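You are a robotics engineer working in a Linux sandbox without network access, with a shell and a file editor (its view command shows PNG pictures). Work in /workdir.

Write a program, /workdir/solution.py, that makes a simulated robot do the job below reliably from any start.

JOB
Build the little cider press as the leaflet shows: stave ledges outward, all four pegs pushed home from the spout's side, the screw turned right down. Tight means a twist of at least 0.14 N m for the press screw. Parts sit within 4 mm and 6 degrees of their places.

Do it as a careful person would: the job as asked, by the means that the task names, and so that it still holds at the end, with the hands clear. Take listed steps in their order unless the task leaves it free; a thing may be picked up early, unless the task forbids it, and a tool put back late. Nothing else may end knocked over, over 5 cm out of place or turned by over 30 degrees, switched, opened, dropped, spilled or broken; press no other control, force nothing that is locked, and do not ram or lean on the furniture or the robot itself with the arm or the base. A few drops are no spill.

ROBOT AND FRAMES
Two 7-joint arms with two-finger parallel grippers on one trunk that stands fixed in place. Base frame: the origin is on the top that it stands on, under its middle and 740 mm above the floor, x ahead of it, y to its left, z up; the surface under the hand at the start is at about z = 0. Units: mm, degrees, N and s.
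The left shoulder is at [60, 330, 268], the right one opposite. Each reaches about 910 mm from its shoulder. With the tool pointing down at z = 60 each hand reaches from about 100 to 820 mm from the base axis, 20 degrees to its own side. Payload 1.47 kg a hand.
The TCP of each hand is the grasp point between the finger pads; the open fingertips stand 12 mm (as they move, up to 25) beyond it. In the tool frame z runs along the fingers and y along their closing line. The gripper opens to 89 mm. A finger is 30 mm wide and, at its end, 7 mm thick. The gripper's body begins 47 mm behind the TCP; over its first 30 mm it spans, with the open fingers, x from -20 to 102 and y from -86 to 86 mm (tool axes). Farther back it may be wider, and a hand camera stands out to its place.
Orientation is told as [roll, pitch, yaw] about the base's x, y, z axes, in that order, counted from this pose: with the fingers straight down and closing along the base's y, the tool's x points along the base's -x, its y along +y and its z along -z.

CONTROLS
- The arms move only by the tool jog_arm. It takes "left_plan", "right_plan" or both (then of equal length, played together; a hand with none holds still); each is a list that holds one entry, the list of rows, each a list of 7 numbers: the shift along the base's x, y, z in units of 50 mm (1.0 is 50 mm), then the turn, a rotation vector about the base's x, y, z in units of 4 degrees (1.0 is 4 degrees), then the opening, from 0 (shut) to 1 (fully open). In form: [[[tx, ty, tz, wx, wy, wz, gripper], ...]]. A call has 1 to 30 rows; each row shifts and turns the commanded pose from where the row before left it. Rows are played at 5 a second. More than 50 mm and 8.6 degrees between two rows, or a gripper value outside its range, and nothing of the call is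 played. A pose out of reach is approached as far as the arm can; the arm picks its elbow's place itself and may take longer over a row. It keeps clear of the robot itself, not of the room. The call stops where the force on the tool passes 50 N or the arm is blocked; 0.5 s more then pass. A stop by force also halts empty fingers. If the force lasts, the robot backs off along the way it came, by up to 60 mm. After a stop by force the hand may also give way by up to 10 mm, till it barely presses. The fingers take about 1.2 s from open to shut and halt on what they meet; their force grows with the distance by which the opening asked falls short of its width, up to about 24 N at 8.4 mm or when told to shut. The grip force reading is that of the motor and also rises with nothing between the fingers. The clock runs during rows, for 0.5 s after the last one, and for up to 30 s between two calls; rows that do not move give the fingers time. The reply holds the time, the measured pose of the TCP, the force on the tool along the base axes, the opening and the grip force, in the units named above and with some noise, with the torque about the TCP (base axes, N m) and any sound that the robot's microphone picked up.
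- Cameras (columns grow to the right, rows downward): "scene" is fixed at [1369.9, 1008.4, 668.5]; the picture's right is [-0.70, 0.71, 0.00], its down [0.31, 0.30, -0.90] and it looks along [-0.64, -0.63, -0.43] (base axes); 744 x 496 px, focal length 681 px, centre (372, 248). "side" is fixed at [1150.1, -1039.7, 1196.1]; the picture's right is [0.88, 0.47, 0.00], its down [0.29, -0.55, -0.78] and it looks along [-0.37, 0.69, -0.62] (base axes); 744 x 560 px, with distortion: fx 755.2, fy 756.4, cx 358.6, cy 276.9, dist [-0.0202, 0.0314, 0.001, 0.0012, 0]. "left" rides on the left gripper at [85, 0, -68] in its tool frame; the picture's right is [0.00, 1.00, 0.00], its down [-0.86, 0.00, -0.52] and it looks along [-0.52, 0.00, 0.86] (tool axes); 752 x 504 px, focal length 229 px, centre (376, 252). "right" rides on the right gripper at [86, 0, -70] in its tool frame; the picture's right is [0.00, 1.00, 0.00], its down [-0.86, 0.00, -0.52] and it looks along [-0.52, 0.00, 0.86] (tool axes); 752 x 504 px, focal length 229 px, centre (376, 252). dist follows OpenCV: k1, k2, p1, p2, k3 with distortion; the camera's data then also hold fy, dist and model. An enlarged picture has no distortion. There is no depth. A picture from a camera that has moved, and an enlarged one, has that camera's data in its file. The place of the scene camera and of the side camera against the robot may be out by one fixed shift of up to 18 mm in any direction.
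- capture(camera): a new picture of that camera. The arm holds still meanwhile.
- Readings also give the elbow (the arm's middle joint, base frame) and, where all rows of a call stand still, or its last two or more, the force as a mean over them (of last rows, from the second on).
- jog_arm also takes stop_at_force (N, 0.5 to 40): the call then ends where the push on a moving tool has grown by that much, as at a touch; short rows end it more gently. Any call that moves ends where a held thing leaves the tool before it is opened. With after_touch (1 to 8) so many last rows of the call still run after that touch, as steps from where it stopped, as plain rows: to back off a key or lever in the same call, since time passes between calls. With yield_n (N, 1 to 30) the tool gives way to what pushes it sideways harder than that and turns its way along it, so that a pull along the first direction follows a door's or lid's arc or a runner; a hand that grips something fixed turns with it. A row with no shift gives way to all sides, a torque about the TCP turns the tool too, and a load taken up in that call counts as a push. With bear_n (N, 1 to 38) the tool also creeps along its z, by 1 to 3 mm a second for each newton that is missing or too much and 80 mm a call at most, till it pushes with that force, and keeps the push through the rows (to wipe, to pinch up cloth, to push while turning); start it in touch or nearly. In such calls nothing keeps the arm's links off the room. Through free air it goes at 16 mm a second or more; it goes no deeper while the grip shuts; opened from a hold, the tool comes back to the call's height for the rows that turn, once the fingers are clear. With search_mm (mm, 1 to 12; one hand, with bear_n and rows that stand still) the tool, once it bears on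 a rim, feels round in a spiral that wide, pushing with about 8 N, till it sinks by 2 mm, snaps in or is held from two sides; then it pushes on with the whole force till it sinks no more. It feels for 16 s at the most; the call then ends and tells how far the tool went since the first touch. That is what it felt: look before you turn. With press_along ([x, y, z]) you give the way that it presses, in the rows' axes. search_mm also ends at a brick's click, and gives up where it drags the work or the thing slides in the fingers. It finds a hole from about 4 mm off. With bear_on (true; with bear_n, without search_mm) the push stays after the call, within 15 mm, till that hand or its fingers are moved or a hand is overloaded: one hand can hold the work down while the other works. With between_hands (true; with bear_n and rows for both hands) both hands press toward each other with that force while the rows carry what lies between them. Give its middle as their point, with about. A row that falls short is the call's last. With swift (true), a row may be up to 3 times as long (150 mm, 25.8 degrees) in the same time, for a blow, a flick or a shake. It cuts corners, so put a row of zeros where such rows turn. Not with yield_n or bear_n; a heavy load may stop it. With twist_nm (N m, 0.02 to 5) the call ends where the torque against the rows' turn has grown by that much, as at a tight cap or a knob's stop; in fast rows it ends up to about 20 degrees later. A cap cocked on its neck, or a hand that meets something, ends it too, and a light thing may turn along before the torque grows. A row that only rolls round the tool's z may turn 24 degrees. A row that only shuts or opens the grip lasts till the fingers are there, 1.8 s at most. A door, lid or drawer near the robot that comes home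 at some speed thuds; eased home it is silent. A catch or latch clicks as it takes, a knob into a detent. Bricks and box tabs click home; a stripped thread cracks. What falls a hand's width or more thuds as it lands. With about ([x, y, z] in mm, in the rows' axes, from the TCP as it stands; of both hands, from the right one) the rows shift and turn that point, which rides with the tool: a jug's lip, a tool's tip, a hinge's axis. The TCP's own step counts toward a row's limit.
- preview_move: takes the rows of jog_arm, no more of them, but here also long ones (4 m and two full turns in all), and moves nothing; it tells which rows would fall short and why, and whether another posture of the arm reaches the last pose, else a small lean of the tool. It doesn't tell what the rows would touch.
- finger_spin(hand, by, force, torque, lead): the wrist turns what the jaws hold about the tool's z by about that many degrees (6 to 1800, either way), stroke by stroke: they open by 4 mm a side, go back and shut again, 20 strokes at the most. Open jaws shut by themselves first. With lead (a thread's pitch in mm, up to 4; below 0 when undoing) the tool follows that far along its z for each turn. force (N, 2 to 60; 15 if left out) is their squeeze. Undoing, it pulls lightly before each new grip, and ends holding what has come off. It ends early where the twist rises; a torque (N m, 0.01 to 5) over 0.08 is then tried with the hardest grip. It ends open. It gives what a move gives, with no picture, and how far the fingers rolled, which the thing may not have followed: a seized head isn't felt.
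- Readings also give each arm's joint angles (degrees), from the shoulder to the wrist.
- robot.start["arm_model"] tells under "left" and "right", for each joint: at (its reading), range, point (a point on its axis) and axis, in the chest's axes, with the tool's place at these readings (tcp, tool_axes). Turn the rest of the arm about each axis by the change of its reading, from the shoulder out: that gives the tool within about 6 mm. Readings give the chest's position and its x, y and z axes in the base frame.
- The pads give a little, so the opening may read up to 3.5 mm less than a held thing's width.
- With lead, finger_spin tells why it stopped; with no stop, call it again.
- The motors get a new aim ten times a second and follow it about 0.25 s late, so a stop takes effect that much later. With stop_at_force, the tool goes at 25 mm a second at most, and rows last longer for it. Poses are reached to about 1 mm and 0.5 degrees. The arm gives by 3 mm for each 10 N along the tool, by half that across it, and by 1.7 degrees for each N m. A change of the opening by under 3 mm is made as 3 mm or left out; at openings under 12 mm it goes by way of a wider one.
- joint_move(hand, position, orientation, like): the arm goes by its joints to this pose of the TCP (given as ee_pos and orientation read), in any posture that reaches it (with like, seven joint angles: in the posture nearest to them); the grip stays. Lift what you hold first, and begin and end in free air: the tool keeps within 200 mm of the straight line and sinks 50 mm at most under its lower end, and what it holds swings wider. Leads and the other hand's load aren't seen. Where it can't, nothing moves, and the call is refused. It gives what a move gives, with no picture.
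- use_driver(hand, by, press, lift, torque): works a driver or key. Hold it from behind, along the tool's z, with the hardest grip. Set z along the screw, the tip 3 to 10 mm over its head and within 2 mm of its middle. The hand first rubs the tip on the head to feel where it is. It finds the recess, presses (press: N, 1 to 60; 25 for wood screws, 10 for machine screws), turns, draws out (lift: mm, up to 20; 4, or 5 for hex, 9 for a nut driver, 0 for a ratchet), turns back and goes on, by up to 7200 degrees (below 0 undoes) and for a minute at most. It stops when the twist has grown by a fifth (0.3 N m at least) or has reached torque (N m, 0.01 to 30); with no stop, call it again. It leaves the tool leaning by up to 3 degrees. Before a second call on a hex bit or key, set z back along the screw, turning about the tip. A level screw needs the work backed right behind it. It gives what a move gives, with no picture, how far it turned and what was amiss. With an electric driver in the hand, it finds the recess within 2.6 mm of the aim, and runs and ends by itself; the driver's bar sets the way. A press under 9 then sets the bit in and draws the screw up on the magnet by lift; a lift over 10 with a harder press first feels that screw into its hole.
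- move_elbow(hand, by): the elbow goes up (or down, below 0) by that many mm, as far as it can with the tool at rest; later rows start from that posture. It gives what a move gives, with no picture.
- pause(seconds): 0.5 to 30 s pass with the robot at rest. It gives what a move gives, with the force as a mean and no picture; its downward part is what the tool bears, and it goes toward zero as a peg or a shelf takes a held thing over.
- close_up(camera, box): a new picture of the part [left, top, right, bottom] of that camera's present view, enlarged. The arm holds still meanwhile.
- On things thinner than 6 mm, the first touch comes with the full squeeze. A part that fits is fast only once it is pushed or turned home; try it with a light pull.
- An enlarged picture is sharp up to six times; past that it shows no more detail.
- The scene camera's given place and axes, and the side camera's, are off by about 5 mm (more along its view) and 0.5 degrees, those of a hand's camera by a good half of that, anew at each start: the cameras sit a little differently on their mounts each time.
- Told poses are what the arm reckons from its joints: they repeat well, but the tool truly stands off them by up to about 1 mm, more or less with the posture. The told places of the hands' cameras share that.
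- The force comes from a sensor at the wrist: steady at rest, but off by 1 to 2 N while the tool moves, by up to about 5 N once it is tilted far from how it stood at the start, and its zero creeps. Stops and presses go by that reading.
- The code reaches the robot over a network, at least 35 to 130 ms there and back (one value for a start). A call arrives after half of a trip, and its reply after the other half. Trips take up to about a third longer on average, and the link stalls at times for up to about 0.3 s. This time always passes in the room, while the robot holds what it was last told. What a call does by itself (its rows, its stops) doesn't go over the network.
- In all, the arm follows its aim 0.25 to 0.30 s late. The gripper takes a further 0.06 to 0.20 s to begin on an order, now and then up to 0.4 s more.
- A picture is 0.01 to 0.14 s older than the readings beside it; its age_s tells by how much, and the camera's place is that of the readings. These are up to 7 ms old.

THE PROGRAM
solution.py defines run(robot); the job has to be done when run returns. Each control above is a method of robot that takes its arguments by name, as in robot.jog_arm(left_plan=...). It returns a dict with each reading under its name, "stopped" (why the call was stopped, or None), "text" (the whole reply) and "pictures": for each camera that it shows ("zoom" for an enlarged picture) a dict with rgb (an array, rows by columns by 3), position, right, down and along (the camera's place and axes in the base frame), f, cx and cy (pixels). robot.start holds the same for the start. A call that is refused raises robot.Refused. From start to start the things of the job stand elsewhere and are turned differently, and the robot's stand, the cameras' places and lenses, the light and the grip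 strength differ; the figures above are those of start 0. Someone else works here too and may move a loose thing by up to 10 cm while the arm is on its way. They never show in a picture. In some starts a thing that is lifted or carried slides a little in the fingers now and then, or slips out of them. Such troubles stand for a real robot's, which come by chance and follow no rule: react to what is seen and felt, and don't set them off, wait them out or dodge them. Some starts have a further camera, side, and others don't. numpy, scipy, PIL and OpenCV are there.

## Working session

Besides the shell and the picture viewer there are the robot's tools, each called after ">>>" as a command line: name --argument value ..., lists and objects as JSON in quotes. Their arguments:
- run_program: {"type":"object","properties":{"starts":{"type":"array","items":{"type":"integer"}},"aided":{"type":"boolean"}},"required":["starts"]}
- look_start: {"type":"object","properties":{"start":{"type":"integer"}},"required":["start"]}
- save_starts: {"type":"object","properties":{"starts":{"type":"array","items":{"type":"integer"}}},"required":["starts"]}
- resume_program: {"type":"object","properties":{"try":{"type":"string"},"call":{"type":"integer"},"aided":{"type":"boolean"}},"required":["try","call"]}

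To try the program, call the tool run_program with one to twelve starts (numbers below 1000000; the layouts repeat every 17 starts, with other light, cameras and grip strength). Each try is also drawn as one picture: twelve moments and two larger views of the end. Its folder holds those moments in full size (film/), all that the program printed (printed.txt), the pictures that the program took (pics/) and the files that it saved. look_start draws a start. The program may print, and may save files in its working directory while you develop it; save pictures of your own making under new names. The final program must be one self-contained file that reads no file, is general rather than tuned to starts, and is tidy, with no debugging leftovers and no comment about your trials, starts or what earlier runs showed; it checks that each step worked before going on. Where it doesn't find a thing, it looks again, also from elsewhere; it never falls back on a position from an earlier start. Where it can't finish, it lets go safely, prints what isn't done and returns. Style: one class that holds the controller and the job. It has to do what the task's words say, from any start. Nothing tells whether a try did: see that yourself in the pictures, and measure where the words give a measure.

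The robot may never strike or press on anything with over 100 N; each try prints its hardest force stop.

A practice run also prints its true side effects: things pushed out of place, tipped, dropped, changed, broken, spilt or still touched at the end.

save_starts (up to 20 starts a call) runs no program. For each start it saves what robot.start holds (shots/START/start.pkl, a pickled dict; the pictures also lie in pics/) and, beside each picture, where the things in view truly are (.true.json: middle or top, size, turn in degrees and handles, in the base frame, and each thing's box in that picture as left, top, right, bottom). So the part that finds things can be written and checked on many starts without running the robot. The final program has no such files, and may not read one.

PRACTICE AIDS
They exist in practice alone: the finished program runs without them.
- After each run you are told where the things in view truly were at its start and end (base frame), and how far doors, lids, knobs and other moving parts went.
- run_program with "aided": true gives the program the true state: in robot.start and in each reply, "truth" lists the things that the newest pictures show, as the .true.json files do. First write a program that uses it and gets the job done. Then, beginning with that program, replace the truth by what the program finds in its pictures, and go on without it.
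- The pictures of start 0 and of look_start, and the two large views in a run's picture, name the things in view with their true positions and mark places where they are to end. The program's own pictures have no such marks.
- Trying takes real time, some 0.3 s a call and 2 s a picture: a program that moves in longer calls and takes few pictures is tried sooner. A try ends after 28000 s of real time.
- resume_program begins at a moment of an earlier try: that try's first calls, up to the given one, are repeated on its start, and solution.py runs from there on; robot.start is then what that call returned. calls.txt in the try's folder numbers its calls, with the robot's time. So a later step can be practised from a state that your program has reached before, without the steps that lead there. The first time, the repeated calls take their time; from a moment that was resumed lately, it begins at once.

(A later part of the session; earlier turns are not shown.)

```bash
cd /workdir && cat src/a_geometry* src/b_vision*
```

```text
"""Builds the table cider press in the leaflet's order.

Parts are found by stereo from the hand cameras and measured by fitting their edges to
pictures. Poses are 4 x 4 matrices, lengths are in mm and angles in degrees.
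"""

import heapq
import itertools
from types import SimpleNamespace

import cv2
import numpy as np
from scipy import ndimage
from scipy.spatial import ConvexHull, cKDTree
from scipy.spatial.transform import Rotation

X, Y, Z = np.eye(3)


# ---------------------------------------------------------------------------- geometry

def unit(v):
    return v / np.maximum(np.linalg.norm(v, axis=-1, keepdims=True), 1e-9)


def shift(vector):
    pose = np.eye(4)
    pose[:3, 3] = vector
    return pose


def turn(rotvec, about=(0, 0, 0)):
    pose = np.eye(4)
    pose[:3, :3] = cv2.Rodrigues(np.radians(np.asarray(rotvec, float)))[0]
    pose[:3, 3] = about - pose[:3, :3] @ about
    return pose


def inverse(pose):
    return np.linalg.inv(pose)


def carry(pose, points):
    return np.asarray(points, float) @ pose[:3, :3].T + pose[:3, 3]


def turn_between(start, end):
    """The rotation vector, in base axes, that leads from one pose to another."""
    return Rotation.from_matrix(end[:3, :3] @ start[:3, :3].T).as_rotvec(degrees=True)


def angle_between(a, b):
    return float(np.degrees(np.arccos(np.clip(unit(a) @ unit(b), -1, 1))))


def heading(vector):
    return float(np.degrees(np.arctan2(vector[1], vector[0])))


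def level(angle):
    """The level unit vector with that heading."""
    return turn(angle * Z)[:3, 0]


def box(x0, x1, y0, y1, z0, z1):
    return np.array(list(itertools.product((x0, x1), (y0, y1), (z0, z1))), float)


def rectangle(x0, x1, y0, y1, z):
    return np.array([[x0, y0, z], [x1, y0, z], [x1, y1, z], [x0, y1, z]], float)


def lathe(profile, sides=32, axis=2):
    """Corners of a turned body; the profile lists (radius, place along the axis)."""
    angles = (np.arange(sides) + 0.5) * 2 * np.pi / sides
    circle = np.c_[np.cos(angles), np.sin(angles)] * 2 / (1 + np.cos(np.pi / sides))
    points = np.concatenate([np.c_[r * circle, np.full(sides, z)] for r, z in profile])
    return np.roll(points, axis - 2, axis=1)


def extrude(profile, half_width):
    return np.array([[x, y, z] for x, z in profile for y in (-half_width, half_width)], float)


# ------------------------------------------------------------------------------ shapes

def edge_samples(a, b, normal, other_normal, smooth, step):
    """Rows of (point, tangent, the two face normals, whether it shows only in outline)."""
    count = max(1, round(np.linalg.norm(b - a) / step))
    return [np.r_[a + (k + 0.5) / count * (b - a), unit(b - a), normal, other_normal, smooth]
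            for k in range(count)]


def make_shape(solids, outlines=(), plain=(), step=3.0):
    """A shape of convex solids, of outlines and of plain solids whose edges are not used.

    An outline is (corners, normal); a normal of 1 or -1 points away from or towards the z axis.
    """
    rng = np.random.default_rng(0)
    rows, planes, skins = [], [], []
    for index, corners in enumerate([*solids, *plain]):
        hull = ConvexHull(corners)
        normals = hull.equations[:, :3]
        planes.append(np.unique(hull.equations.round(5), axis=0))
        a, b, c = corners[hull.simplices].transpose(1, 0, 2)
        areas = np.linalg.norm(np.cross(b - a, c - a), axis=1)
        faces = rng.choice(len(areas), int(hull.area / step ** 2) + 1, p=areas / areas.sum())
        weights = rng.dirichlet(np.ones(3), len(faces))
        skins.append(np.c_[np.einsum("nk,nkd->nd", weights, corners[hull.simplices[faces]]),
                           normals[faces]])
        if index >= len(solids):
            continue
        for face, (triangle, neighbours) in enumerate(zip(hull.simplices, hull.neighbors)):
            for corner, neighbour in enumerate(neighbours):
                flatness = normals[face] @ normals[neighbour]
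                if neighbour > face and flatness < 0.99995:
                    rows += edge_samples(*corners[np.delete(triangle, corner)], normals[face],
                                         normals[neighbour], flatness > 0.96, step)
    for corners, normal in outlines:
        for a, b in zip(corners, np.roll(corners, -1, axis=0)):
            facing = normal if np.ndim(normal) else normal * unit((a + b) * [1, 1, 0])
            rows += edge_samples(a, b, facing, facing, False, step)
    rows, skin = np.array(rows), np.concatenate(skins)
    shape = SimpleNamespace(planes=planes)
    inside = lambda u, v: depth_inside(shape, rows[:, :3] + u * rows[:, 6:9] + v * rows[:, 9:12]) > 0.05
    flush = (inside(0.5, -0.5) | inside(-0.5, 0.5)) & ~inside(0.5, 0.5)
    rows = rows[(depth_inside(shape, rows[:, :3]) < 0.2) & ~(flush & (rows[:, 12] == 0)
                                                            & (rows[:, 6:9] != rows[:, 9:12]).any(1))]
    skin = skin[depth_inside(shape, skin[:, :3] + 0.3 * skin[:, 3:]) < 0]
    shape.points, shape.tangents = rows[:, :3], rows[:, 3:6]
    shape.normals, shape.smooth = rows[:, 6:12].reshape(-1, 2, 3), rows[:, 12] > 0
    shape.skin, shape.skin_normals = skin[:, :3], skin[:, 3:]
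    shape.cloud = np.r_[shape.skin, shape.points[~shape.smooth]]
    shape.middle = (shape.cloud.min(0) + shape.cloud.max(0)) / 2
    shape.radius = np.linalg.norm(shape.cloud - shape.middle, axis=1).max()
    return shape


def depth_inside(shape, points):
    """How deep each point lies in the shape; below zero, about how far outside it is."""
    return np.max([-(points @ p[:, :3].T + p[:, 3]).max(1) for p in shape.planes], axis=0)


def hidden(shape, eye, points):
    """Which of the points the shape hides from the eye, all in the shape's frame."""
    result = np.zeros(len(points), bool)
    for planes in shape.planes:
        near = points @ planes[:, :3].T + planes[:, 3] + 0.3
        slope = planes[:, :3] @ eye + planes[:, 3] + 0.3 - near
        crossing = -near / np.where(abs(slope) < 1e-9, 1e-9, slope)
        enters = np.where(slope < 0, crossing, 0).max(1, initial=0)
        result |= enters < np.where(slope >= 0, crossing, 1).min(1, initial=1)
    return result


def visible_edges(shape, eye):
    facing = np.einsum("nd,nkd->nk", unit(eye - shape.points), shape.normals)
    index = np.nonzero(np.where(shape.smooth, facing.prod(1) < 0, facing.max(1) > 0.05))[0]
    return index[~hidden(shape, eye, shape.points[index])]


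def mortises(top, hole_height):
    """Outlines of the two mortises and their peg holes, in the bed or the crossbeam."""
    outlines = []
    for x in (-118, 118):
        outlines.append((rectangle(x - 14.4, x + 14.4, -8.4, 8.4, top), Z))
        outlines += [(lathe([(4.6, 24 * side)], 12, 1) + [x, 0, hole_height], side * Y)
                     for side in (-1, 1)]
    return outlines


def bed_shape():
    """Origin under the tray's middle, x along the beam, the spout towards -y."""
    slots = [(carry(turn(36 * k * Z), rectangle(46, 58, -14, 14, 68)), Z) for k in range(10)]
    rings = [(lathe([ring], 96), Z) for ring in ((88, 72), (85, 72), (70, 68))]
    spout = [(rectangle(x - 1, x + 1, -107, -88, 66), Z) for x in (-11, 11)]
    return make_shape(
        [box(-145, 145, -24, 24, 14, 50), box(48, 84, -85, 85, 0, 14), box(-84, -48, -85, 85, 0, 14)],
        slots + rings + spout + mortises(50, 35),
        [lathe([(87.5, 50), (87.5, 68)]), box(-12, 12, -107, -85, 52, 60)])


def stave_shape():
    """Origin in the middle of the foot, the ledge towards +x."""
    body = [(-4, 0), (4, 0), (5.5, 3), (5.5, 80), (-5.5, 80), (-5.5, 3)]
    head = [(-5.5, 80), (1.6, 80), (1.6, 90), (-1.6, 96), (-5.5, 96)]
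    return make_shape([extrude(body, 13.3), extrude(head, 13.3)], step=2.0)


def hoop_shape():
    """Origin in the middle of the lower rim, the lugs along y."""
    piece = np.array([r * level(a) + z * Z for r in (57.3, 59.4) for a in (-7.5, 7.5) for z in (0, 16)])
    rims = [(lathe([ring], 96), normal)
            for ring, normal in (((56.5, 16), Z), ((59.5, 16), Z), ((56.5, 0), -1), ((59.5, 0), 1))]
    return make_shape([box(-4, 4, 59.5, 82, 0, 16), box(-4, 4, -82, -59.5, 0, 16)], rims,
                      [carry(turn(15 * k * Z), piece) for k in range(24)])


def plate_shape():
    """Origin in the middle of the underside."""
    return make_shape([lathe([(44, 0), (44, 14)], 64), lathe([(15, 14), (15, 103), (14, 104)])])


def upright_shape():
    """Origin in the middle of one end, the holes along y; both ends are alike."""
    holes = [(lathe([(5, 8 * side)], 16, 1) + height * Z, side * Y)
             for side in (-1, 1) for height in (13, 189)]
    tenon = np.r_[rectangle(-12, 12, -6, 6, 0), box(-14, 14, -8, 8, 3.5, 28)]
    return make_shape([box(-17.7, 17.7, -14.7, 14.7, 28, 174), tenon, 202 * Z - tenon], holes, step=2.5)


def beam_shape():
    """Origin in the middle of the underside, x along the beam."""
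    return make_shape([box(-145, 145, -24, 24, 0, 30), lathe([(20, 30), (20, 33), (14, 40)])],
                      mortises(30, 15) + [(lathe([(7, 40)], 16), Z)])


def peg_shape():
    """Origin under the head, z towards the tip."""
    return make_shape([lathe([(7, -20), (8, -19), (8, 0)], 24), lathe([(4.3, 0), (4.3, 46), (2.2, 54)], 24)],
                      step=1.5)


def screw_shape():
    """Origin on top of the hub, x along the bar, the tip towards -z."""
    solids = [lathe([(12, -22), (12, -2), (10, 0)]), lathe([(6.5, -57), (6.5, -22)], 24),
              lathe([(4, -104), (5.7, -102), (5.7, -57)], 24)]
    for side in (-1, 1):
        for profile in ([(5, 12), (5, 37.5)], [(5, 37.5), (7.5, 40), (7.5, 46), (4, 49)]):
            solids.append(lathe([(r, side * x) for r, x in profile], 24, 0) - 11 * Z)
    return make_shape(solids, step=2.0)


def finger_shape(side):
    """Origin in the middle of the pad's front edge, axes as the tool's."""
    return make_shape([box(-15, 15, 2.1 * side, 7.2 * side, -37, -1), box(-14.5, 14.5, 0, 2.1 * side, -36, -1.8),
                       box(-9.5, 9.5, 7.2 * side, 13.2 * side, -37, -13)], step=1.5)


def kind(shape, tone, rests, fallen, aside, lean, twins, lookalikes):
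    """A kind of part and its colour.

    rests, fallen and aside list turns: how it usually rests, how else it may lie, and how it
    may be put down. lean tells how far it may be off plumb when it stands. twins are the turns
    that leave it the same, lookalikes those that nearly do.
    """
    turns = lambda rotvecs, about=(0, 0, 0): [turn(rotvec, about) for rotvec in rotvecs]
    return SimpleNamespace(shape=shape, tone=tone, rests=turns(rests), fallen=turns(fallen), aside=turns(aside),
                           lean=lean, twins=turns([0 * Z, *twins], shape.middle * Z),
                           lookalikes=turns(lookalikes, shape.middle * Z))


def spins(step, end=360):
    return [angle * Z for angle in range(step, end, step)]


STANDING, ON_FACE, ON_BACK, ON_SIDE = 0 * Z, 90 * Y, -90 * Y, 90 * X
LEANING = [angle * axis for angle in (30, 60) for axis in (X, Y)]
KINDS = {
    "bed": kind(bed_shape(), "any", [STANDING], [], [], 0.05, [], spins(36)),
    "plate": kind(plate_shape(), "any", [STANDING], [20 * Y, 108 * Y], [STANDING], 1, spins(15), []),
    "beam": kind(beam_shape(), "light", [STANDING], [ON_SIDE, 20 * Y, 20 * X], [STANDING], 4, spins(180), []),
    "upright": kind(upright_shape(), "light", [STANDING, ON_FACE, ON_SIDE, 68 * Y, 68 * X], LEANING,
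                    [ON_SIDE, -ON_SIDE, ON_FACE, ON_BACK], 0.2, [180 * X, 180 * Y, 180 * Z], [90 * Z]),
    "stave": kind(stave_shape(), "light", [STANDING], [ON_FACE, ON_BACK, ON_SIDE, *LEANING],
                  [STANDING, ON_FACE, ON_BACK], 0.2, [], [180 * X, 180 * Y, 180 * Z]),
    "hoop": kind(hoop_shape(), "dark", [STANDING], [20 * X, 20 * Y], [STANDING], 1, spins(180), spins(10, 180)),
    "screw": kind(screw_shape(), "dark", [STANDING], [ON_SIDE, 60 * X], [ON_SIDE, -ON_SIDE], 0.5, spins(180), []),
    "peg": kind(peg_shape(), "dark", [ON_FACE], [60 * Y, 120 * Y], [ON_FACE], 1, [], []),
}
FINGERS = {side: finger_shape(side) for side in (-1, 1)}


def make_part(name, pose, shape=None):
    """A part; in a hand, its pose now and when it was gripped are given in that tool's frame."""
    return SimpleNamespace(name=name, shape=shape or KINDS[name].shape, pose=pose, hand=None,
                           gripped=None, seat=None, home=False, misses=[])


def changed(thing, **changes):
    """A copy of a part or a grip with some of its fields changed."""
    return SimpleNamespace(**{**vars(thing), **changes})


def middle(part):
    return carry(part.pose, part.shape.middle)


def cloud(part):
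    return carry(part.pose, part.shape.cloud)


# ------------------------------------------------------------------------------- views

def make_view(picture, camera, tools=None, mount=None):
    """A picture with its camera's pose; tools holds the tool poses when it was taken."""
    u, _, vt = np.linalg.svd(np.array([picture["right"], picture["down"], picture["along"]]).T)
    told = shift(picture["position"])
    told[:3, :3] = u @ vt
    lens = np.array([[picture["f"], 0, picture["cx"] - 0.5],
                     [0, picture["f"], picture["cy"] - 0.5], [0, 0, 1]])
    image = cv2.GaussianBlur(np.asarray(picture["rgb"], np.float32), (0, 0), 0.7)
    return SimpleNamespace(camera=camera, told=told, pose=told if mount is None else told @ mount,
                           lens=lens, image=image, tools=tools)


def project(view, points):
    """Pixel positions of points, and their depths."""
    seen = (points - view.pose[:3, 3]) @ view.pose[:3, :3] @ view.lens.T
    return seen[..., :2] / np.maximum(seen[..., 2:], 1.0), seen[..., 2]


def in_frame(view, pixels, depths, border=4):
    height, width = view.image.shape[:2]
    return ((pixels > border) & (pixels < [width - border, height - border])).all(-1) & (depths > 20)


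def framing(camera, size, points, border):
    """The box in a camera's picture of that size that takes in the points, with a border in mm."""
    pixels, depths = project(camera, points)
    spare = border * camera.lens[0, 0] / depths.clip(40)[:, None]
    low, high = (pixels - spare).min(0).clip(0, size), (pixels + spare).max(0).clip(0, size)
    extent = size * max(*(high - low) / size, 1 / 6)
    corner = ((low + high - extent) / 2).clip(0, size - extent)
    return np.r_[corner, corner + extent].round()


def pose_in(view, part):
    return view.tools[part.hand] @ part.pose if part.hand else part.pose


def unhidden(view, points, others):
    """Which of the points lie in the picture and behind none of the other parts."""
    shown = in_frame(view, *project(view, points))
    for other in others if shown.any() else ():
        back = inverse(pose_in(view, other))
        own, eye = carry(back, points), carry(back, view.pose[:3, 3])
        near = shown & (np.linalg.norm(np.cross(unit(own - eye), other.shape.middle - eye), axis=1)
                        < other.shape.radius)
        if near.any():
            shown[near] = ~hidden(other.shape, eye, own[near])
    return shown


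def edges_in(view, part, others=()):
    """The part's edge samples that the view should show: their indices and base positions."""
    pose = pose_in(view, part)
    index = visible_edges(part.shape, carry(inverse(pose), view.pose[:3, 3]))
    points = carry(pose, part.shape.points[index])
    shown = unhidden(view, points, [other for other in others if other is not part])
    return index[shown], points[shown]


def mottling(part, views, others):
    """The share of the part's plain faces where the pictures show sharp edges."""
    inner = cKDTree(part.shape.points).query(part.shape.skin)[0] > 4
    points, normals = carry(part.pose, part.shape.skin[inner]), part.shape.skin_normals[inner] @ part.pose[:3, :3].T
    marked = [np.zeros(30)]
    for view in views:
        facing = points[(unit(view.pose[:3, 3] - points) * normals).sum(1) > 0.5]
        pixels, depths = project(view, facing[unhidden(view, facing, [part, *others])])
        if len(pixels):
            window = np.ones([2 + int(2.5 * view.lens[0, 0] / depths.mean())] * 2)
            spread = cv2.morphologyEx(np.log(view.image + 15), cv2.MORPH_GRADIENT, window)
            marked.append(spread[tuple(np.int32(pixels + 0.5).T[::-1])].max(1) > 0.4)
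    return np.concatenate(marked).mean()


def match_edges(view, points, tangents, reach):
    """Looks across each edge sample, within about reach pixels, for an edge in the picture.

    Returns the directions looked along, the offsets found (pixels) and their weights.
    """
    pixels = project(view, points)[0]
    along = unit(project(view, points + 0.1 * tangents)[0] - pixels)
    across = np.c_[-along[:, 1], along[:, 0]]
    half = np.ceil(max(3, 2.5 * reach))
    offsets = np.arange(-half - 1, half + 1.01, 0.5)
    profile = 0
    for slide in (-1.5, 0, 1.5):
        where = ((pixels + slide * along)[:, None] + offsets[:, None] * across[:, None]).astype(np.float32)
        profile = profile + cv2.remap(view.image, where, None, cv2.INTER_LINEAR,
                                      borderMode=cv2.BORDER_REPLICATE) / 3
    change, offsets = profile[:, 4:] - profile[:, :-4], offsets[2:-2]
    slope = np.linalg.norm(change, axis=2)
    contrast = np.linalg.norm(change / (profile[:, 4:] + profile[:, :-4] + 30), axis=2)
    peak = np.zeros(slope.shape, bool)
    peak[:, 1:-1] = (slope[:, 1:-1] >= slope[:, :-2]) & (slope[:, 1:-1] > slope[:, 2:])
    merit = (peak * (contrast > 0.012) * contrast / (contrast + 0.05)
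             * np.exp(-0.5 * (offsets / reach) ** 2))
    rows, best = np.arange(len(points)), merit.argmax(1).clip(1, len(offsets) - 2)
    before, at, after = (slope[rows, best + k] for k in (-1, 0, 1))
    refinement = 0.25 * (before - after) / np.minimum(before - 2 * at + after, -1e-9)
    return across, offsets[best] + refinement.clip(-0.5, 0.5), merit[rows, best]


def edge_residuals(view, part, index, reach):
    """Per sample: base position, the direction (per mm) it is measured in, error (mm), weight."""
    pose = pose_in(view, part)
    points = carry(pose, part.shape.points[index])
    pixels, depths = project(view, points)
    scale = view.lens[0, 0] / np.median(depths)
    across, offsets, weights = match_edges(view, points, part.shape.tangents[index] @ pose[:3, :3].T,
                                           max(reach * scale, 0.8))
    gradients = np.stack([((project(view, points + 0.01 * axis)[0] - pixels) * across).sum(1)
                          for axis in np.eye(3)], 1) / (0.01 * scale)
    return points, gradients, offsets / scale, weights


def edge_matches(part, views, others):
    """For each edge sample that the views should show, how well they do, from 0 to 1."""
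    shown = [(view, edges_in(view, part, others)[0]) for view in views]
    return np.concatenate([[]] + [edge_residuals(view, part, index, 0.6)[3] for view, index in shown if len(index)])


def support(part, views, others=()):
    """How well, on average, the pictures show the part's edges where its pose puts them."""
    matches = edge_matches(part, views, others)
    return matches.sum() / (len(matches) + 20)


def evidence(part, views, others=()):
    """How many more of the part's edges show than would by chance; compares rival poses."""
    return (edge_matches(part, views, others) - 0.3).sum()


def pivot(part):
    """The frame that a part's errors are told in: its middle, or the pads that hold it."""
    return shift(14 * Z) if part.hand else part.pose @ shift(part.shape.middle)


def fit(views, groups, reaches, others=(), cameras=()):
    """Moves parts, and corrects cameras, until model edges lie on the pictures' edges.

    groups lists (parts, slack) and cameras lists (views, slack); the members of one entry share
    one correction. A slack gives the expected error in own axes: three shifts, three turns.
    """
    slack = np.maximum(np.array([s for _, s in [*groups, *cameras]], float).ravel(), 1e-4)
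    moved = np.zeros(len(slack))
    members = [(g, part) for g, (parts, _) in enumerate(groups) for part in parts]
    blockers = [part for _, part in members] + list(others)
    shown = {}
    for round_, reach in enumerate(reaches):
        jacobians, errors, weights = [], [], []
        pivots = [pivot(parts[0]) for parts, _ in groups]
        for k, (view, (g, part)) in enumerate(itertools.product(views, members)):
            if round_ % 3 == 0:
                shown[k] = edges_in(view, part, blockers)[0]
            if not len(shown[k]):
                continue
            points, gradients, error, weight = edge_residuals(view, part, shown[k], reach)
            jacobian = np.zeros((len(points), len(slack)))
            frames = [(g, view.tools[part.hand] @ pivots[g] if part.hand else pivots[g], 1)]
            frames += [(len(groups) + c, view.pose, -1) for c, (shared, _) in enumerate(cameras)
                       if any(view is member for member in shared)]
            for column, frame, sign in frames:
                turning = np.radians(np.cross(points - frame[:3, 3], gradients))
                jacobian[:, 6 * column:6 * column + 6] = sign * np.c_[gradients @ frame[:3, :3],
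                                                                      turning @ frame[:3, :3]]
            jacobians.append(jacobian)
            errors.append(error)
            weights.append(weight)
        if not jacobians:
            return
        jacobian, error, weight = (np.concatenate(x) for x in (jacobians, errors, weights))
        step = np.zeros(len(slack))
        for _ in range(5):
            robust = weight / (0.3 + reach) ** 2 / (1 + ((error - jacobian @ step) / (0.6 * reach)) ** 2)
            step = np.linalg.solve(jacobian.T @ (jacobian * robust[:, None]) + np.diag(slack ** -2),
                                   jacobian.T @ (robust * error) - moved / slack ** 2)
        moved += step
        motions = [shift(own[:3]) @ turn(own[3:]) for own in step.reshape(-1, 6)]
        for g, part in members:
            part.pose = pivots[g] @ motions[g] @ inverse(pivots[g]) @ part.pose
        for (shared, _), motion in zip(cameras, motions[len(groups):]):
            for view in shared:
                view.pose = view.pose @ motion


# ------------------------------------------------------------------------------ stereo

def smooth_costs(costs, step_cost=0.12, jump_cost=1.6):
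    """Semi-global matching along rows and columns."""
    total = np.zeros_like(costs)
    for axis in (0, 1):
        lines, sums = np.ascontiguousarray(np.moveaxis(costs, axis, 0)), np.moveaxis(total, axis, 0)
        for order in (range(len(lines)), reversed(range(len(lines)))):
            path = np.zeros_like(lines[0])
            for k in order:
                best = np.minimum(path, jump_cost)
                np.minimum(best[:, 1:], path[:, :-1] + step_cost, out=best[:, 1:])
                np.minimum(best[:, :-1], path[:, 1:] + step_cost, out=best[:, :-1])
                path = best + lines[k]
                sums[k] += path
                path -= path.min(1, keepdims=True)
    return total


def stereo(views, top=285.0, levels=120):
    """Points seen in the first view, by sweeping level planes through all the views.

    Each point comes with its colour and with whether it is sure and lies on an edge.
    """
    first = views[0]
    eye, size = first.pose[:3, 3], first.image.shape[1::-1]
    greys = [np.log(view.image @ np.float32([0.35, 0.45, 0.2]) + 12) for view in views]
    details = [cv2.GaussianBlur(g, (0, 0), 0.6) - cv2.GaussianBlur(g, (0, 0), 2.2) for g in greys]
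    halve = lambda image: cv2.resize(image, (size[0] // 2, size[1] // 2), interpolation=cv2.INTER_AREA)
    pool = lambda image: cv2.blur(halve(image), (3, 3))
    back = first.pose[:3, :3] @ np.linalg.inv(first.lens)
    nearness = np.linspace(1 / (eye[2] + 15), 1 / (eye[2] - top), levels)
    energy, costs = pool(details[0] ** 2), []
    for plane in [1 / (eye[2] + 740), *nearness]:
        mismatch = []
        for view, detail in zip(views[1:], details[1:]):
            warp = (view.lens @ view.pose[:3, :3].T
                    @ (np.eye(3) - np.outer(eye - view.pose[:3, 3], plane * Z)) @ back)
            seen = cv2.warpPerspective(detail, warp, size, flags=cv2.INTER_LINEAR | cv2.WARP_INVERSE_MAP)
            mismatch.append(1 - (2 * pool(seen * details[0]) + 4e-5) / (energy + pool(seen ** 2) + 1e-4))
        costs.append(0.3 * (np.minimum(mismatch[0], mismatch[2]) + np.minimum(mismatch[1], mismatch[3]))
                     + 0.1 * sum(mismatch))
    costs = np.stack(costs, -1)
    total = smooth_costs(costs)
    best = total.argmin(-1)
    within, best = (best > 1) & (best < levels), best.clip(2, levels - 1)
    before, at, after = (np.take_along_axis(costs, best[..., None] + k, -1)[..., 0] for k in (-1, 0, 1))
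    exact = best - 1 + np.clip(0.5 * (before - after) / np.maximum(before - 2 * at + after, 1e-6), -0.7, 0.7)
    drop = 1 / (nearness[0] + exact * (nearness[1] - nearness[0]))
    rows, columns = np.indices(best.shape)
    rays = np.stack([2 * columns + 0.5, 2 * rows + 0.5, np.ones(best.shape)], -1) @ back.T
    points = eye - rays * (drop / rays[..., 2])[..., None]
    sure = within & (cv2.blur(at, (3, 3)) < 0.5)
    cv2.filterSpeckles(patches := np.where(sure, best, 0).astype(np.int16), 0, 40, 2)
    tones = np.uint8(np.clip(45 * np.log(cv2.GaussianBlur(first.image, (0, 0), 0.8) + 12), 0, 255))
    edge = halve(cv2.Canny(tones, 7, 14, L2gradient=True)) > 0
    return SimpleNamespace(view=first, views=views, points=points, sure=patches > 0, edge=edge,
                           colours=halve(first.image))
```

```bash
cd /workdir && cat src/c_finding* src/d_arm*
```

```text
# ----------------------------------------------------------------------- finding parts

def level_scan(scan):
    """Shifts a scan made with an uncorrected camera so that the table lies at z = 0."""
    heights = scan.points[..., 2][scan.sure]
    counts, bounds = np.histogram(heights, np.arange(-15, 16))
    table = bounds[ndimage.gaussian_filter1d(counts * 1.0, 1.5).argmax()] + 0.5
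    scan.points = scan.points - table * Z
    return -table


def tone_mask(scan, tone):
    """Where the picture has the colour of a dark or a light part, and is no drawing on the leaflet."""
    table = np.median(scan.colours[scan.sure & (abs(scan.points[..., 2]) < 4)], axis=0)
    ratio = np.log((scan.colours + 8) / (table + 8))
    brightness, redness = ratio[..., :2].mean(-1), ratio[..., 0] - ratio[..., 1]
    paper = (ratio[..., 2] > np.maximum(ratio[..., 0] + 0.35, 0.4)) & (scan.points[..., 2] > 18)
    wanted = cv2.blur(np.float32(paper), (41, 41)) < 0.25
    if tone == "dark":
        return wanted & ((brightness < -0.95) | ((brightness < -0.6) & (redness > -0.05)))
    if tone == "light":
        return wanted & (brightness > -0.8) & (abs(redness) < 0.17)
    return wanted


def edge_maps(scan, bins=8):
    """Per direction, how near each pixel of the scan is to a clear edge that runs that way."""
    image = np.log(scan.view.image + 15)
    dx, dy = cv2.Sobel(image, -1, 1, 0, scale=0.25), cv2.Sobel(image, -1, 0, 1, scale=0.25)
    maps = []
    for angle in np.arange(bins) * np.pi / bins:
        across = np.linalg.norm(dy * np.cos(angle) - dx * np.sin(angle), axis=2)
        along = np.linalg.norm(dx * np.cos(angle) + dy * np.sin(angle), axis=2)
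        clear = cv2.GaussianBlur(np.maximum(across - 1.5 * along, 0), (0, 0), 0.8)
        near = cv2.GaussianBlur(cv2.dilate(clear / (clear + 0.12), np.ones((2, 2))), (0, 0), 1.3)
        maps.append(cv2.resize(near, scan.sure.shape[::-1], interpolation=cv2.INTER_AREA))
    return np.array(maps)


def make_scan(views):
    """A stereo scan with its edge maps, where it shows something new, and how high parts may rest."""
    scan = stereo(views)
    scan.edges, scan.new, scan.ceiling = edge_maps(scan), np.ones(scan.sure.shape, bool), 75
    return scan


def likeness(scan, wanted, shape, poses, count):
    """How well many poses of a shape agree with a scan's depths, colours and edges."""
    eye, (height, width) = scan.view.pose[:3, 3], scan.sure.shape
    rotations, places = poses[:, :3, :3], poses[:, :3, 3]
    lens = np.diag([0.5, 0.5, 1]) @ scan.view.lens @ scan.view.pose[:3, :3].T
    to_image = np.float32(lens @ rotations).transpose(0, 2, 1)
    origin = np.float32((places - eye) @ lens.T)[:, None]
    towards_eye = np.float32(unit(np.einsum("nd,ndk->nk", eye - places, rotations) - shape.middle))
    depths = np.float32(np.where(scan.sure, (scan.points - eye) @ lens[2], np.nan))

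    def look_up(points):
        seen = np.float32(points) @ to_image + origin
        pixels = seen[..., :2] / seen[..., 2:]
        column, row = np.int32(pixels + 0.25).transpose(2, 0, 1)
        inside = (column > 0) & (column < width) & (row > 0) & (row < height)
        row, column = row * inside, column * inside
        return pixels, (row, column), inside, depths[row, column] - seen[..., 2]

    rng = np.random.default_rng(1)
    some = rng.permutation(len(shape.skin))[:count]
    _, where, inside, behind = look_up(shape.skin[some])
    facing = np.maximum(towards_eye @ np.float32(shape.skin_normals[some]).T, 0)
    closeness = 1 / (1 + (behind / 7) ** 2)
    agrees = np.nan_to_num(np.where(behind < 0, closeness, 1.6 * closeness - 0.6), nan=0.25)
    agrees = np.where(wanted[where], agrees, np.minimum(agrees, 0) - 0.3 * ~(behind < -8))
    skin = (agrees * facing * inside).sum(1) / facing.sum(1)

    some = np.concatenate([visible_edges(shape, shape.middle + 400 * direction)
                           for direction in towards_eye[rng.choice(len(poses), 5)]])
    some = rng.permutation(np.unique(some))[:count]
    pixels, where, inside, behind = look_up(shape.points[some])
    along = look_up(shape.points[some] + shape.tangents[some])[0] - pixels
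    direction = np.int32(np.arctan2(along[..., 1], along[..., 0]) * 8 / np.pi + 16.5) % 8
    facing = np.einsum("nd,mkd->knm", towards_eye, np.float32(shape.normals[some]))
    shown = np.where(shape.smooth[some], abs(facing.mean(0)) < 0.3, facing.max(0) > 0.1)
    found = scan.edges[(direction, *where)] * np.nan_to_num(1 / (1 + (behind / 15) ** 2), nan=0.3)
    return skin + 2 * (found * shown * inside).sum(1) / (shown.sum(1) + 3)


def distinct(poses, scores, shape, limit, share=1):
    """The best poses; at most share of them, turned differently, lie at one place."""
    order = np.argsort(-scores)
    middles = poses[:, :3, 3] + poses[:, :3, :3] @ shape.middle
    crowd, kept = np.zeros(len(poses)), []
    while len(order) and len(kept) < limit:
        kept.append(order[0])
        near = order[np.linalg.norm(middles[order] - middles[order[0]], axis=1) < 12]
        alike = np.linalg.norm(poses[near, :3, :3] - poses[order[0], :3, :3], axis=(1, 2)) < 0.15
        crowd[near] += 1 + share * alike
        order = order[crowd[order] < share]
    return poses[kept], scores[kept]


def propose(scan, name, wanted, rest, only_new, rng, limit):
    """Likely poses of a part in one way of resting, by a random search that narrows down."""
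    shape, lookalikes = KINDS[name].shape, KINDS[name].lookalikes
    anchors = scan.points[wanted & scan.sure & (scan.new | (not only_new)) & (scan.points[..., 2] > 6)]
    if len(anchors) < 20:
        return []
    tops = shape.skin[shape.skin_normals @ rest[2, :3] > 0.45]
    poses = np.tile(rest, (40000, 1, 1))
    poses[:, :3, :3] = Rotation.from_rotvec(rng.uniform(0, 7, (len(poses), 1)) * Z).as_matrix() @ rest[:3, :3]
    poses[:, :3, 3] = (rng.choice(anchors, len(poses))
                       - np.einsum("nij,nj->ni", poses[:, :3, :3], rng.choice(tops, len(poses))))
    underside = poses[:, 2, 3] + (shape.cloud @ rest[2, :3]).min()
    poses = poses[(underside > -8) & (underside < scan.ceiling)]
    if len(poses) < 20:
        return []
    scores = likeness(scan, wanted, shape, poses, 50)
    levers = np.maximum((shape.cloud @ rest[:3, :3].T).std(0), 3)
    tipping = 0.5 if rest[2, 2] < 0.99 else KINDS[name].lean / 8
    sway = np.array([tipping, tipping, 1]) / np.hypot(levers[:2].max(), [levers[2], levers[2], levers[:2].min()])
    swaps = np.array([np.eye(4)] * (2 * len(lookalikes) + 1) + [t for t in lookalikes if t[2, 2] > 0])
    for chains, spread in ((12, 7), (10, 6), (8, 4), (6, 4), (4, 3), (3, 2), (2, 2), (2, 1.2), (1, 0.8)):
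        best, _ = distinct(poses, scores, shape, chains * limit, (chains + 1) // 2)
        tries = 240 // chains
        poses = np.repeat(best, tries, axis=0) @ rng.choice(swaps, len(best) * tries)
        sizes = spread * rng.uniform(0.1, 1.2, (len(poses), 1))
        middles = poses[:, :3, 3] + poses[:, :3, :3] @ shape.middle
        middles += rng.normal(size=middles.shape) * sizes * [1, 1, 0.5]
        turns = Rotation.from_rotvec(rng.normal(size=middles.shape) * sizes * sway).as_matrix()
        poses[:, :3, :3] = turns @ poses[:, :3, :3]
        poses[:, :3, 3] = middles - poses[:, :3, :3] @ shape.middle
        poses[::tries] = best
        scores = likeness(scan, wanted, shape, poses, 400 // min(chains, 3))
        winners = scores.reshape(-1, tries).argmax(1) + np.arange(0, len(scores), tries)
        poses, scores = poses[winners], scores[winners]
    return list(zip(*distinct(poses, scores, shape, limit)))


def unexplained(scan, parts, margin=3.5):
    """Where the scan shows something other than the given parts."""
    result = np.ones(scan.sure.shape, bool)
    for part in parts:
        near = np.linalg.norm(scan.points - middle(part), axis=-1) < part.shape.radius + 2 * margin
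        result[near] &= depth_inside(part.shape, carry(inverse(part.pose), scan.points[near])) < -margin
    return result


def overlap(part, other):
    """Whether two parts would pass through each other."""
    if np.linalg.norm(middle(part) - middle(other)) > part.shape.radius + other.shape.radius:
        return False
    return any((depth_inside(a.shape, carry(inverse(a.pose) @ b.pose, b.shape.skin[::5])) > -0.5).mean() > 0.12
               for a, b in ((part, other), (other, part)))


def slack_of(part, size=1.0):
    """How far a first guess of the part's pose may be out; round parts are not spun."""
    tilt = KINDS[part.name].lean if abs(part.pose[2, 2]) > 0.995 else 4
    return size * np.array([3, 3, 3, tilt, tilt, 0 if part.name in ("peg", "plate") else 6])


def best_of(part, poses, slack, views, others, reaches):
    """Fits the part from each of the poses and keeps the best; returns its support."""
    others = [other for other in others if other is not part]
    rivals = [changed(part, pose=pose) for pose in poses]
    for rival in rivals:
        fit(views, [([rival], slack)], reaches, others)
    best = max(rivals, key=lambda rival: evidence(rival, views, others))
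    part.pose = best.pose
    return support(best, views, others)


def best_lookalike(part, views, others, reaches=(1.5, 1, 0.7, 0.5)):
    """Gives the part the best of the poses that look alike, and returns its support.

    A lying stave must also be plain, unlike the slotted rack that has the same width.
    """
    others = [other for other in others if other is not part]
    poses = [part.pose @ t for t in KINDS[part.name].lookalikes]
    poses = [pose for pose in poses if pose[2, 2] > -0.95 or part.pose[2, 2] < -0.95]
    poses.sort(key=lambda pose: -evidence(make_part(part.name, pose), views, others))
    seen = best_of(part, [part.pose] + poses[:2], slack_of(part, 0.5), views, others, reaches)
    return seen - (mottling(part, views, others) if part.name == "stave" and part.pose[2, 2] < 0.9 else 0)


def measure(part, views, others, rng):
    """Fits a part from near its pose, and from poses around that if the fit is poor; returns its support."""
    reaches, start = (3, 2, 1.5, 1, 0.7, 0.5, 0.4), part.pose
    fit(views, [([part], slack_of(part))], reaches, others)
    seen = best_lookalike(part, views, others, (1, 0.7, 0.5, 0.3))
    if seen > 0.62:
        return seen
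    poses = [shift(rng.uniform(-5, 5, 3)) @ turn(rng.uniform(-1200, 1200) / part.shape.radius ** 1.2 * Z, middle(part))
             @ start for _ in range(20)]
    best_of(part, [part.pose, *poses], slack_of(part), views, others, reaches)
    return best_lookalike(part, views, others, (1, 0.7, 0.5, 0.3))


def covers(part, other):
    """Whether some of the part lies over the other."""
    upper, lower = (carry(p.pose, p.shape.cloud[::3]) for p in (part, other))
    distances, nearest = cKDTree(lower[:, :2]).query(upper[:, :2], distance_upper_bound=2)
    over = np.isfinite(distances)
    return over.sum() > 8 and np.median(upper[over, 2] - lower[nearest[over], 2]) > 0


def find(scans, name, count, known, rng, doubts=()):
    """Up to count parts of a kind that the scans show besides the known parts.

    Later rounds also try fallen poses and old clutter, and ask for less support. doubts lists
    places where a closer look showed no part; a find there needs more.
    """
    found, checked = [], []
    views = [view for scan in scans for view in scan.views]
    for fallen, only_new, needed in ((False, True, 0.5), (True, True, 0.5), (False, False, 0.46), (True, False, 0.39)):
        candidates, lack = [], count - len(found)
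        for scan in scans:
            wanted = tone_mask(scan, KINDS[name].tone) & unexplained(scan, known + found)
            for rest in KINDS[name].rests + fallen * KINDS[name].fallen:
                candidates += propose(scan, name, wanted, rest, only_new, rng, lack + 2)
        for pose, score in sorted(candidates, key=lambda c: -c[1])[:3 * lack + 3]:
            part = make_part(name, pose)
            if score > 0.7 and not any(overlap(part, other) for other in known + found):
                fit(views, [([part], slack_of(part))], (3, 2, 1.5, 1, 0.7, 0.5), known + found)
                if support(part, views, known + found) > 0.3 and cloud(part)[:, 2].min() > -6:
                    doubt = 0.08 * sum(np.linalg.norm(middle(part) - place) < 25 for place in doubts)
                    checked.append((best_lookalike(part, views, known + found) - doubt, score, part))
        for seen, _, part in sorted(checked, key=lambda c: -c[0] - 0.2 * c[1]):
            if len(found) < count and seen > needed and not any(overlap(part, other) for other in known + found):
                found.append(part)
        if len(found) == count:
            break
    return found


# ------------------------------------------------------------------- arms and grippers

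DOWN = np.diag([-1.0, 1, -1, 1])
FULL_GAP = 89.0
BODY_BOXES = [[-27, -53, -80, 27, 53, -47], [-40, -55, -230, 40, 55, -80],
              [-60, -17, -125, -30, 17, -79], [35, -17, -135, 111, 17, -65]]
FINGER_BOXES = np.array([[-15, 0, -37, 15, 7.2, -1], [-10, 0, -37, 10, 13.2, -13], [-15, 0, -52, 15, 16, -37],
                         [-11, 0, -85, 11, 34, -47], [-11, 0, -85, 11, 52, -60]])
LINK_RADIUS = 55
BODY_RADIUS = 90


def pose_of(reading, hand):
    pose = shift(reading[hand + "_ee_pos"])
    pose[:3, :3] = Rotation.from_euler("xyz", reading[hand + "_orientation"], degrees=True).as_matrix()
    return pose @ DOWN


def pointing_down(position, yaw, pitch=0):
    return shift(position) @ turn(yaw * Z) @ turn(pitch * Y) @ DOWN


def between(start, end, share):
    """The pose that far along the straight way from one pose to another."""
    pose = turn(share * turn_between(start, end), start[:3, 3]) @ start
    return shift(share * (end[:3, 3] - start[:3, 3])) @ pose


def make_arm(start, hand):
    """An arm's joints and state.

    aim and gap are what it was last told, mount is how its camera truly sits, body holds the rest
    of the robot, and shunned lists poses that it failed to get to.
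    """
    model, tool = start["arm_model"][hand], pose_of(start, hand)
    chest, home = shift(start["chest position"]), shift(model["tcp"])
    chest[:3, :3], home[:3, :3] = np.transpose(start["chest axes"]), np.transpose(model["tool_axes"])
    limits = np.transpose(model["range"]) + [[9], [-9]]
    limits[0, 3] = 36
    view = make_view(start["pictures"][hand], hand)
    return SimpleNamespace(hand=hand, zero=np.array(model["at"]), limits=limits, home=chest @ home,
                           points=carry(chest, model["point"]), axes=unit(model["axis"] @ chest[:3, :3].T),
                           aim=tool, gap=FULL_GAP, parked=False, mount=np.eye(4), body=None, shunned=[],
                           camera=inverse(tool) @ view.told, lens=view.lens, size=np.array(view.image.shape[1::-1]))


def joints_at(arm, angles):
    """The tool's pose, and a point on each joint's axis and that axis, at these angles."""
    pose, points, axes = np.eye(4), [], []
    for point, axis, change in zip(arm.points, arm.axes, angles - arm.zero):
        points.append(pose[:3, :3] @ point + pose[:3, 3])
        axes.append(pose[:3, :3] @ axis)
        pose = pose @ turn(change * axis, point)
    return pose @ arm.home, np.array(points), np.array(axes)


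def solve_joints(arm, pose, angles):
    """Joint angles near the given ones that reach the pose with the elbow up, or None."""
    for round_ in range(50):
        tool, points, axes = joints_at(arm, angles)
        error = np.r_[(pose[:3, 3] - tool[:3, 3]) / 300, cv2.Rodrigues(pose[:3, :3] @ tool[:3, :3].T)[0].ravel()]
        if round_ > 8 and np.linalg.norm(error) < 2e-3:
            return angles
        jacobian = np.c_[np.cross(axes, tool[:3, 3] - points) / 300, axes].T
        undo = jacobian.T @ np.linalg.inv(jacobian @ jacobian.T + 1e-4 * np.eye(6))
        comfort = (angles.clip(*(arm.limits + [[15], [-15]])) - angles) * 0.5 - angles * [0, 0, 0.3, 0, 0.05, 0, 0]
        step = np.degrees(undo @ error) + (np.eye(7) - undo @ jacobian) @ comfort * (round_ < 20)
        angles = np.clip(angles + step * min(1, 25 / (abs(step).max() + 1e-9)), *arm.limits)
    return None


def postures(arm, poses):
    """Joint angles for each of the poses, such that straight moves join them, or None."""
    wrists = np.array([carry(pose, -247 * Z) for pose in poses]) - arm.points[0]
    if np.linalg.norm(wrists, axis=1).max() > 725:
        return None
    azimuth, sense = heading(wrists[0]), np.sign(arm.axes[0, 2])
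    roll = heading(poses[0][:3, 0] - poses[0][:3, 2] * poses[0][2, 0]) - azimuth
    for extra in (0, -120, 120):
        angles = np.array([sense * azimuth, 10, 0, 90, 0, 80, (extra - sense * roll + 180) % 360 - 180])
        found = []
        for pose in poses:
            angles = solve_joints(arm, pose, angles)
            if angles is None or abs(angles[2]) > 60 or (found and abs(angles - found[-1]).max() > 70):
                break
            found.append(angles)
        else:
            return found
    return None


def roll_left(arm, pose):
    """How far the wrist can roll on clockwise from the pose, seen from behind the tool."""
    angles, sense = postures(arm, [pose]), np.sign(arm.axes[6] @ arm.home[:3, 2])
    return max(sense * (arm.limits[:, 6] - angles[0][6])) if angles else 0


def fingertip(gap):
    """How far the fingertips stand beyond the TCP."""
    return np.sqrt(55 ** 2 - (gap / 2 - 9) ** 2) - 29.9


def gripper_boxes(gap):
    """Rows of (lower corner, upper corner) in the tool frame, for the side where y is positive."""
    return np.r_[FINGER_BOXES + np.tile([0, gap / 2, fingertip(gap)], 2), BODY_BOXES]


def lowest_point(tool, gap):
    """The height of the gripper's lowest corner."""
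    boxes, up = gripper_boxes(gap), tool[2, :3] * [1, -np.sign(tool[2, 1]), 1]
    return tool[2, 3] + np.minimum(boxes[:, :3] * up, boxes[:, 3:] * up).sum(1).min()


def gripper_clearance(tool, gap, points, rank=0, enough=40.0):
    """The distance from the gripper to the nearest point, or to the nearest but rank."""
    own = (points - tool[:3, 3]) @ tool[:3, :3]
    own[:, 1] = abs(own[:, 1])
    own = own[(abs(own - [25, 0, -102]) < np.array([86, 97, 128]) + enough).all(1)]
    if len(own) <= rank:
        return enough
    boxes = gripper_boxes(gap)[:, None]
    beyond = np.maximum(boxes[..., :3] - own, own - boxes[..., 3:])
    distances = (np.linalg.norm(beyond.clip(0), axis=2) + beyond.max(2).clip(None, 0)).min(0)
    return min(np.partition(distances, rank)[rank], enough)


def skeleton(arm, angles):
    """Points along the arm: six each in the upper arm, forearm, wrist, hand and gripper."""
    tool, points, _ = joints_at(arm, angles)
    corners = np.r_[points[2:5], carry(tool, np.outer([-247, -190, -30], Z))]
    return np.linspace(corners[:-1], corners[1:], 6, axis=1).reshape(-1, 3)


def body_around(arm, other, park):
    """A tree of points in the middle of the arms' stands, of the mast and of the parked other arm."""
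    stands = [np.linspace(a.points[1] * [1, 1, 0], a.points[1], 10) for a in (arm, other)]
    mast = np.linspace([-70, 0, 0], [-70, 0, 700], 24)
    return cKDTree(np.concatenate([*stands, mast, skeleton(other, postures(other, [park])[0])]))


def link_clearance(arm, angles, tree):
    """The distance from the arm's links to the table, the points in the tree and the robot's body."""
    points = skeleton(arm, angles)
    return min(tree.query(points[:-6], distance_upper_bound=120)[0].min(), points[:-6, 2].min(),
               arm.body.query(points[6:])[0].min() - BODY_RADIUS) - LINK_RADIUS


def rows_through(start, poses, gap, step, sweep=8.0):
    """Rows for jog_arm that lead through the poses, at most step mm and sweep degrees each."""
    rows = []
    for end in poses:
        way, angle = end[:3, 3] - start[:3, 3], turn_between(start, end)
        count = int(np.ceil(max(np.linalg.norm(way) / step, np.linalg.norm(angle) / sweep, 0.5)))
        rows += [np.r_[way / 50 / count, angle / 4 / count, gap / FULL_GAP].tolist()] * count
        start = end
    return rows


# ------------------------------------------------------------------------------- grips

def grips_at(point, closing, width, tilts, depths, cost=0.0):
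    """Grips on a point of a part, from above its top and tilted about the closing line.

    tilts maps angles to their costs; a depth is how far the fingertips pass the point, and the
    first is the best. A grip's pose is the tool's, in the part's frame.
    """
    grips = []
    for side, (tilt, tilt_cost), depth in itertools.product((1, -1), tilts.items(), depths):
        for towards in {tilt, -tilt}:
            z = turn(towards * closing)[:3, :3] @ -Z
            pose = shift(point + (depth - fingertip(width)) * z)
            pose[:3, :3] = np.transpose([np.cross(side * closing, z), side * closing, z])
            grips.append(SimpleNamespace(pose=pose, width=width,
                                         cost=cost + tilt_cost + 0.4 * abs(depth - depths[0])))
    return grips


def round_grips(point, width, tilts, depths, cost=0.0):
    return [grip for angle in range(0, 180, 15)
            for grip in grips_at(point, level(angle), width, tilts, depths, cost)]


ANY_TILT = {45: 9, 60: 9, 75: 9, 90: 9, 110: 10, 135: 11, 180: 11}
GRIPS = {
    "stave": grips_at(76 * Z, X, 11, {0: 0}, [10, 2])
    + grips_at(62 * Z, X, 11, {45: 6, 60: 6, 75: 6, 90: 7}, [10, 6, 2])
    + grips_at(62 * Z, Y, 27, {60: 7, 75: 6, 90: 7}, [4, 2, 0, -2, -4])
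    + [grip for z in (15, 45, 80) for closing, width, depths in ((X, 11, [10, 4]), (Y, 27, [4, 0]))
       for grip in grips_at(z * Z, closing, width, ANY_TILT, depths)],
    "hoop": [grip for y in (-77, 77) for grip in grips_at(y * Y + 8 * Z, X, 8, {0: 0, 20: 3}, [6, 3, 0])]
    + [grip for a in range(0, 360, 30) for grip in grips_at(58 * level(a) + 8 * Z, level(a), 4, {0: 9}, [6, 2])],
    "plate": round_grips(88 * Z, 30, {0: 0, 30: 4}, [14])
    + round_grips(80 * Z, 30, {45: 6, 60: 7, 90: 8}, [12, 6]),
    "upright": [grip for closing, width in ((Y, 30), (X, 36)) for grip in
                grips_at(162 * Z, closing, width, {0: 0}, [6], 0.2 * (width - 30))
                + grips_at(150 * Z, closing, width, {30: 3, 45: 4, 60: 5}, [8, 4, 0])
                + grips_at(120 * Z, closing, width, {60: 6, 75: 6, 90: 6}, [12, 8, 4], 1)
                + grips_at(101 * Z, closing, width, {50: 8, 75: 6, 90: 5}, [12, 8, 4])],
    "beam": [grip for x in (0, -12, 12) for grip in
             grips_at(x * X + 15 * Z, Y, 48, {0: 0, 20: 3}, [9, 4], 0.3 * abs(x))],
    "screw": [grip for angle in (75, 105) for grip in grips_at(-11 * Z, level(angle), 24, {0: 0}, [9, 5])]
    + grips_at(-11 * Z, Y, 24, {0: 3, 45: 6, 60: 7}, [9, 5])
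    + grips_at(-40 * Z, X, 13, {75: 8, 90: 8}, [7, 5, 3]),
    "peg": grips_at(-15.5 * Z, Y, 16, {90: 0, 100: 0.5, 105: 0.7, 110: 1, 120: 3}, [6, 4, 2, 0])
    + grips_at(-10 * Z, Y, 16, {0: 8, 45: 8}, [8, 4]) + grips_at(20 * Z, Y, 8.6, ANY_TILT, [5, 3]),
}
GRIPS["upright"] += [changed(grip, pose=turn(180 * X, 101 * Z) @ grip.pose) for grip in GRIPS["upright"]]
```

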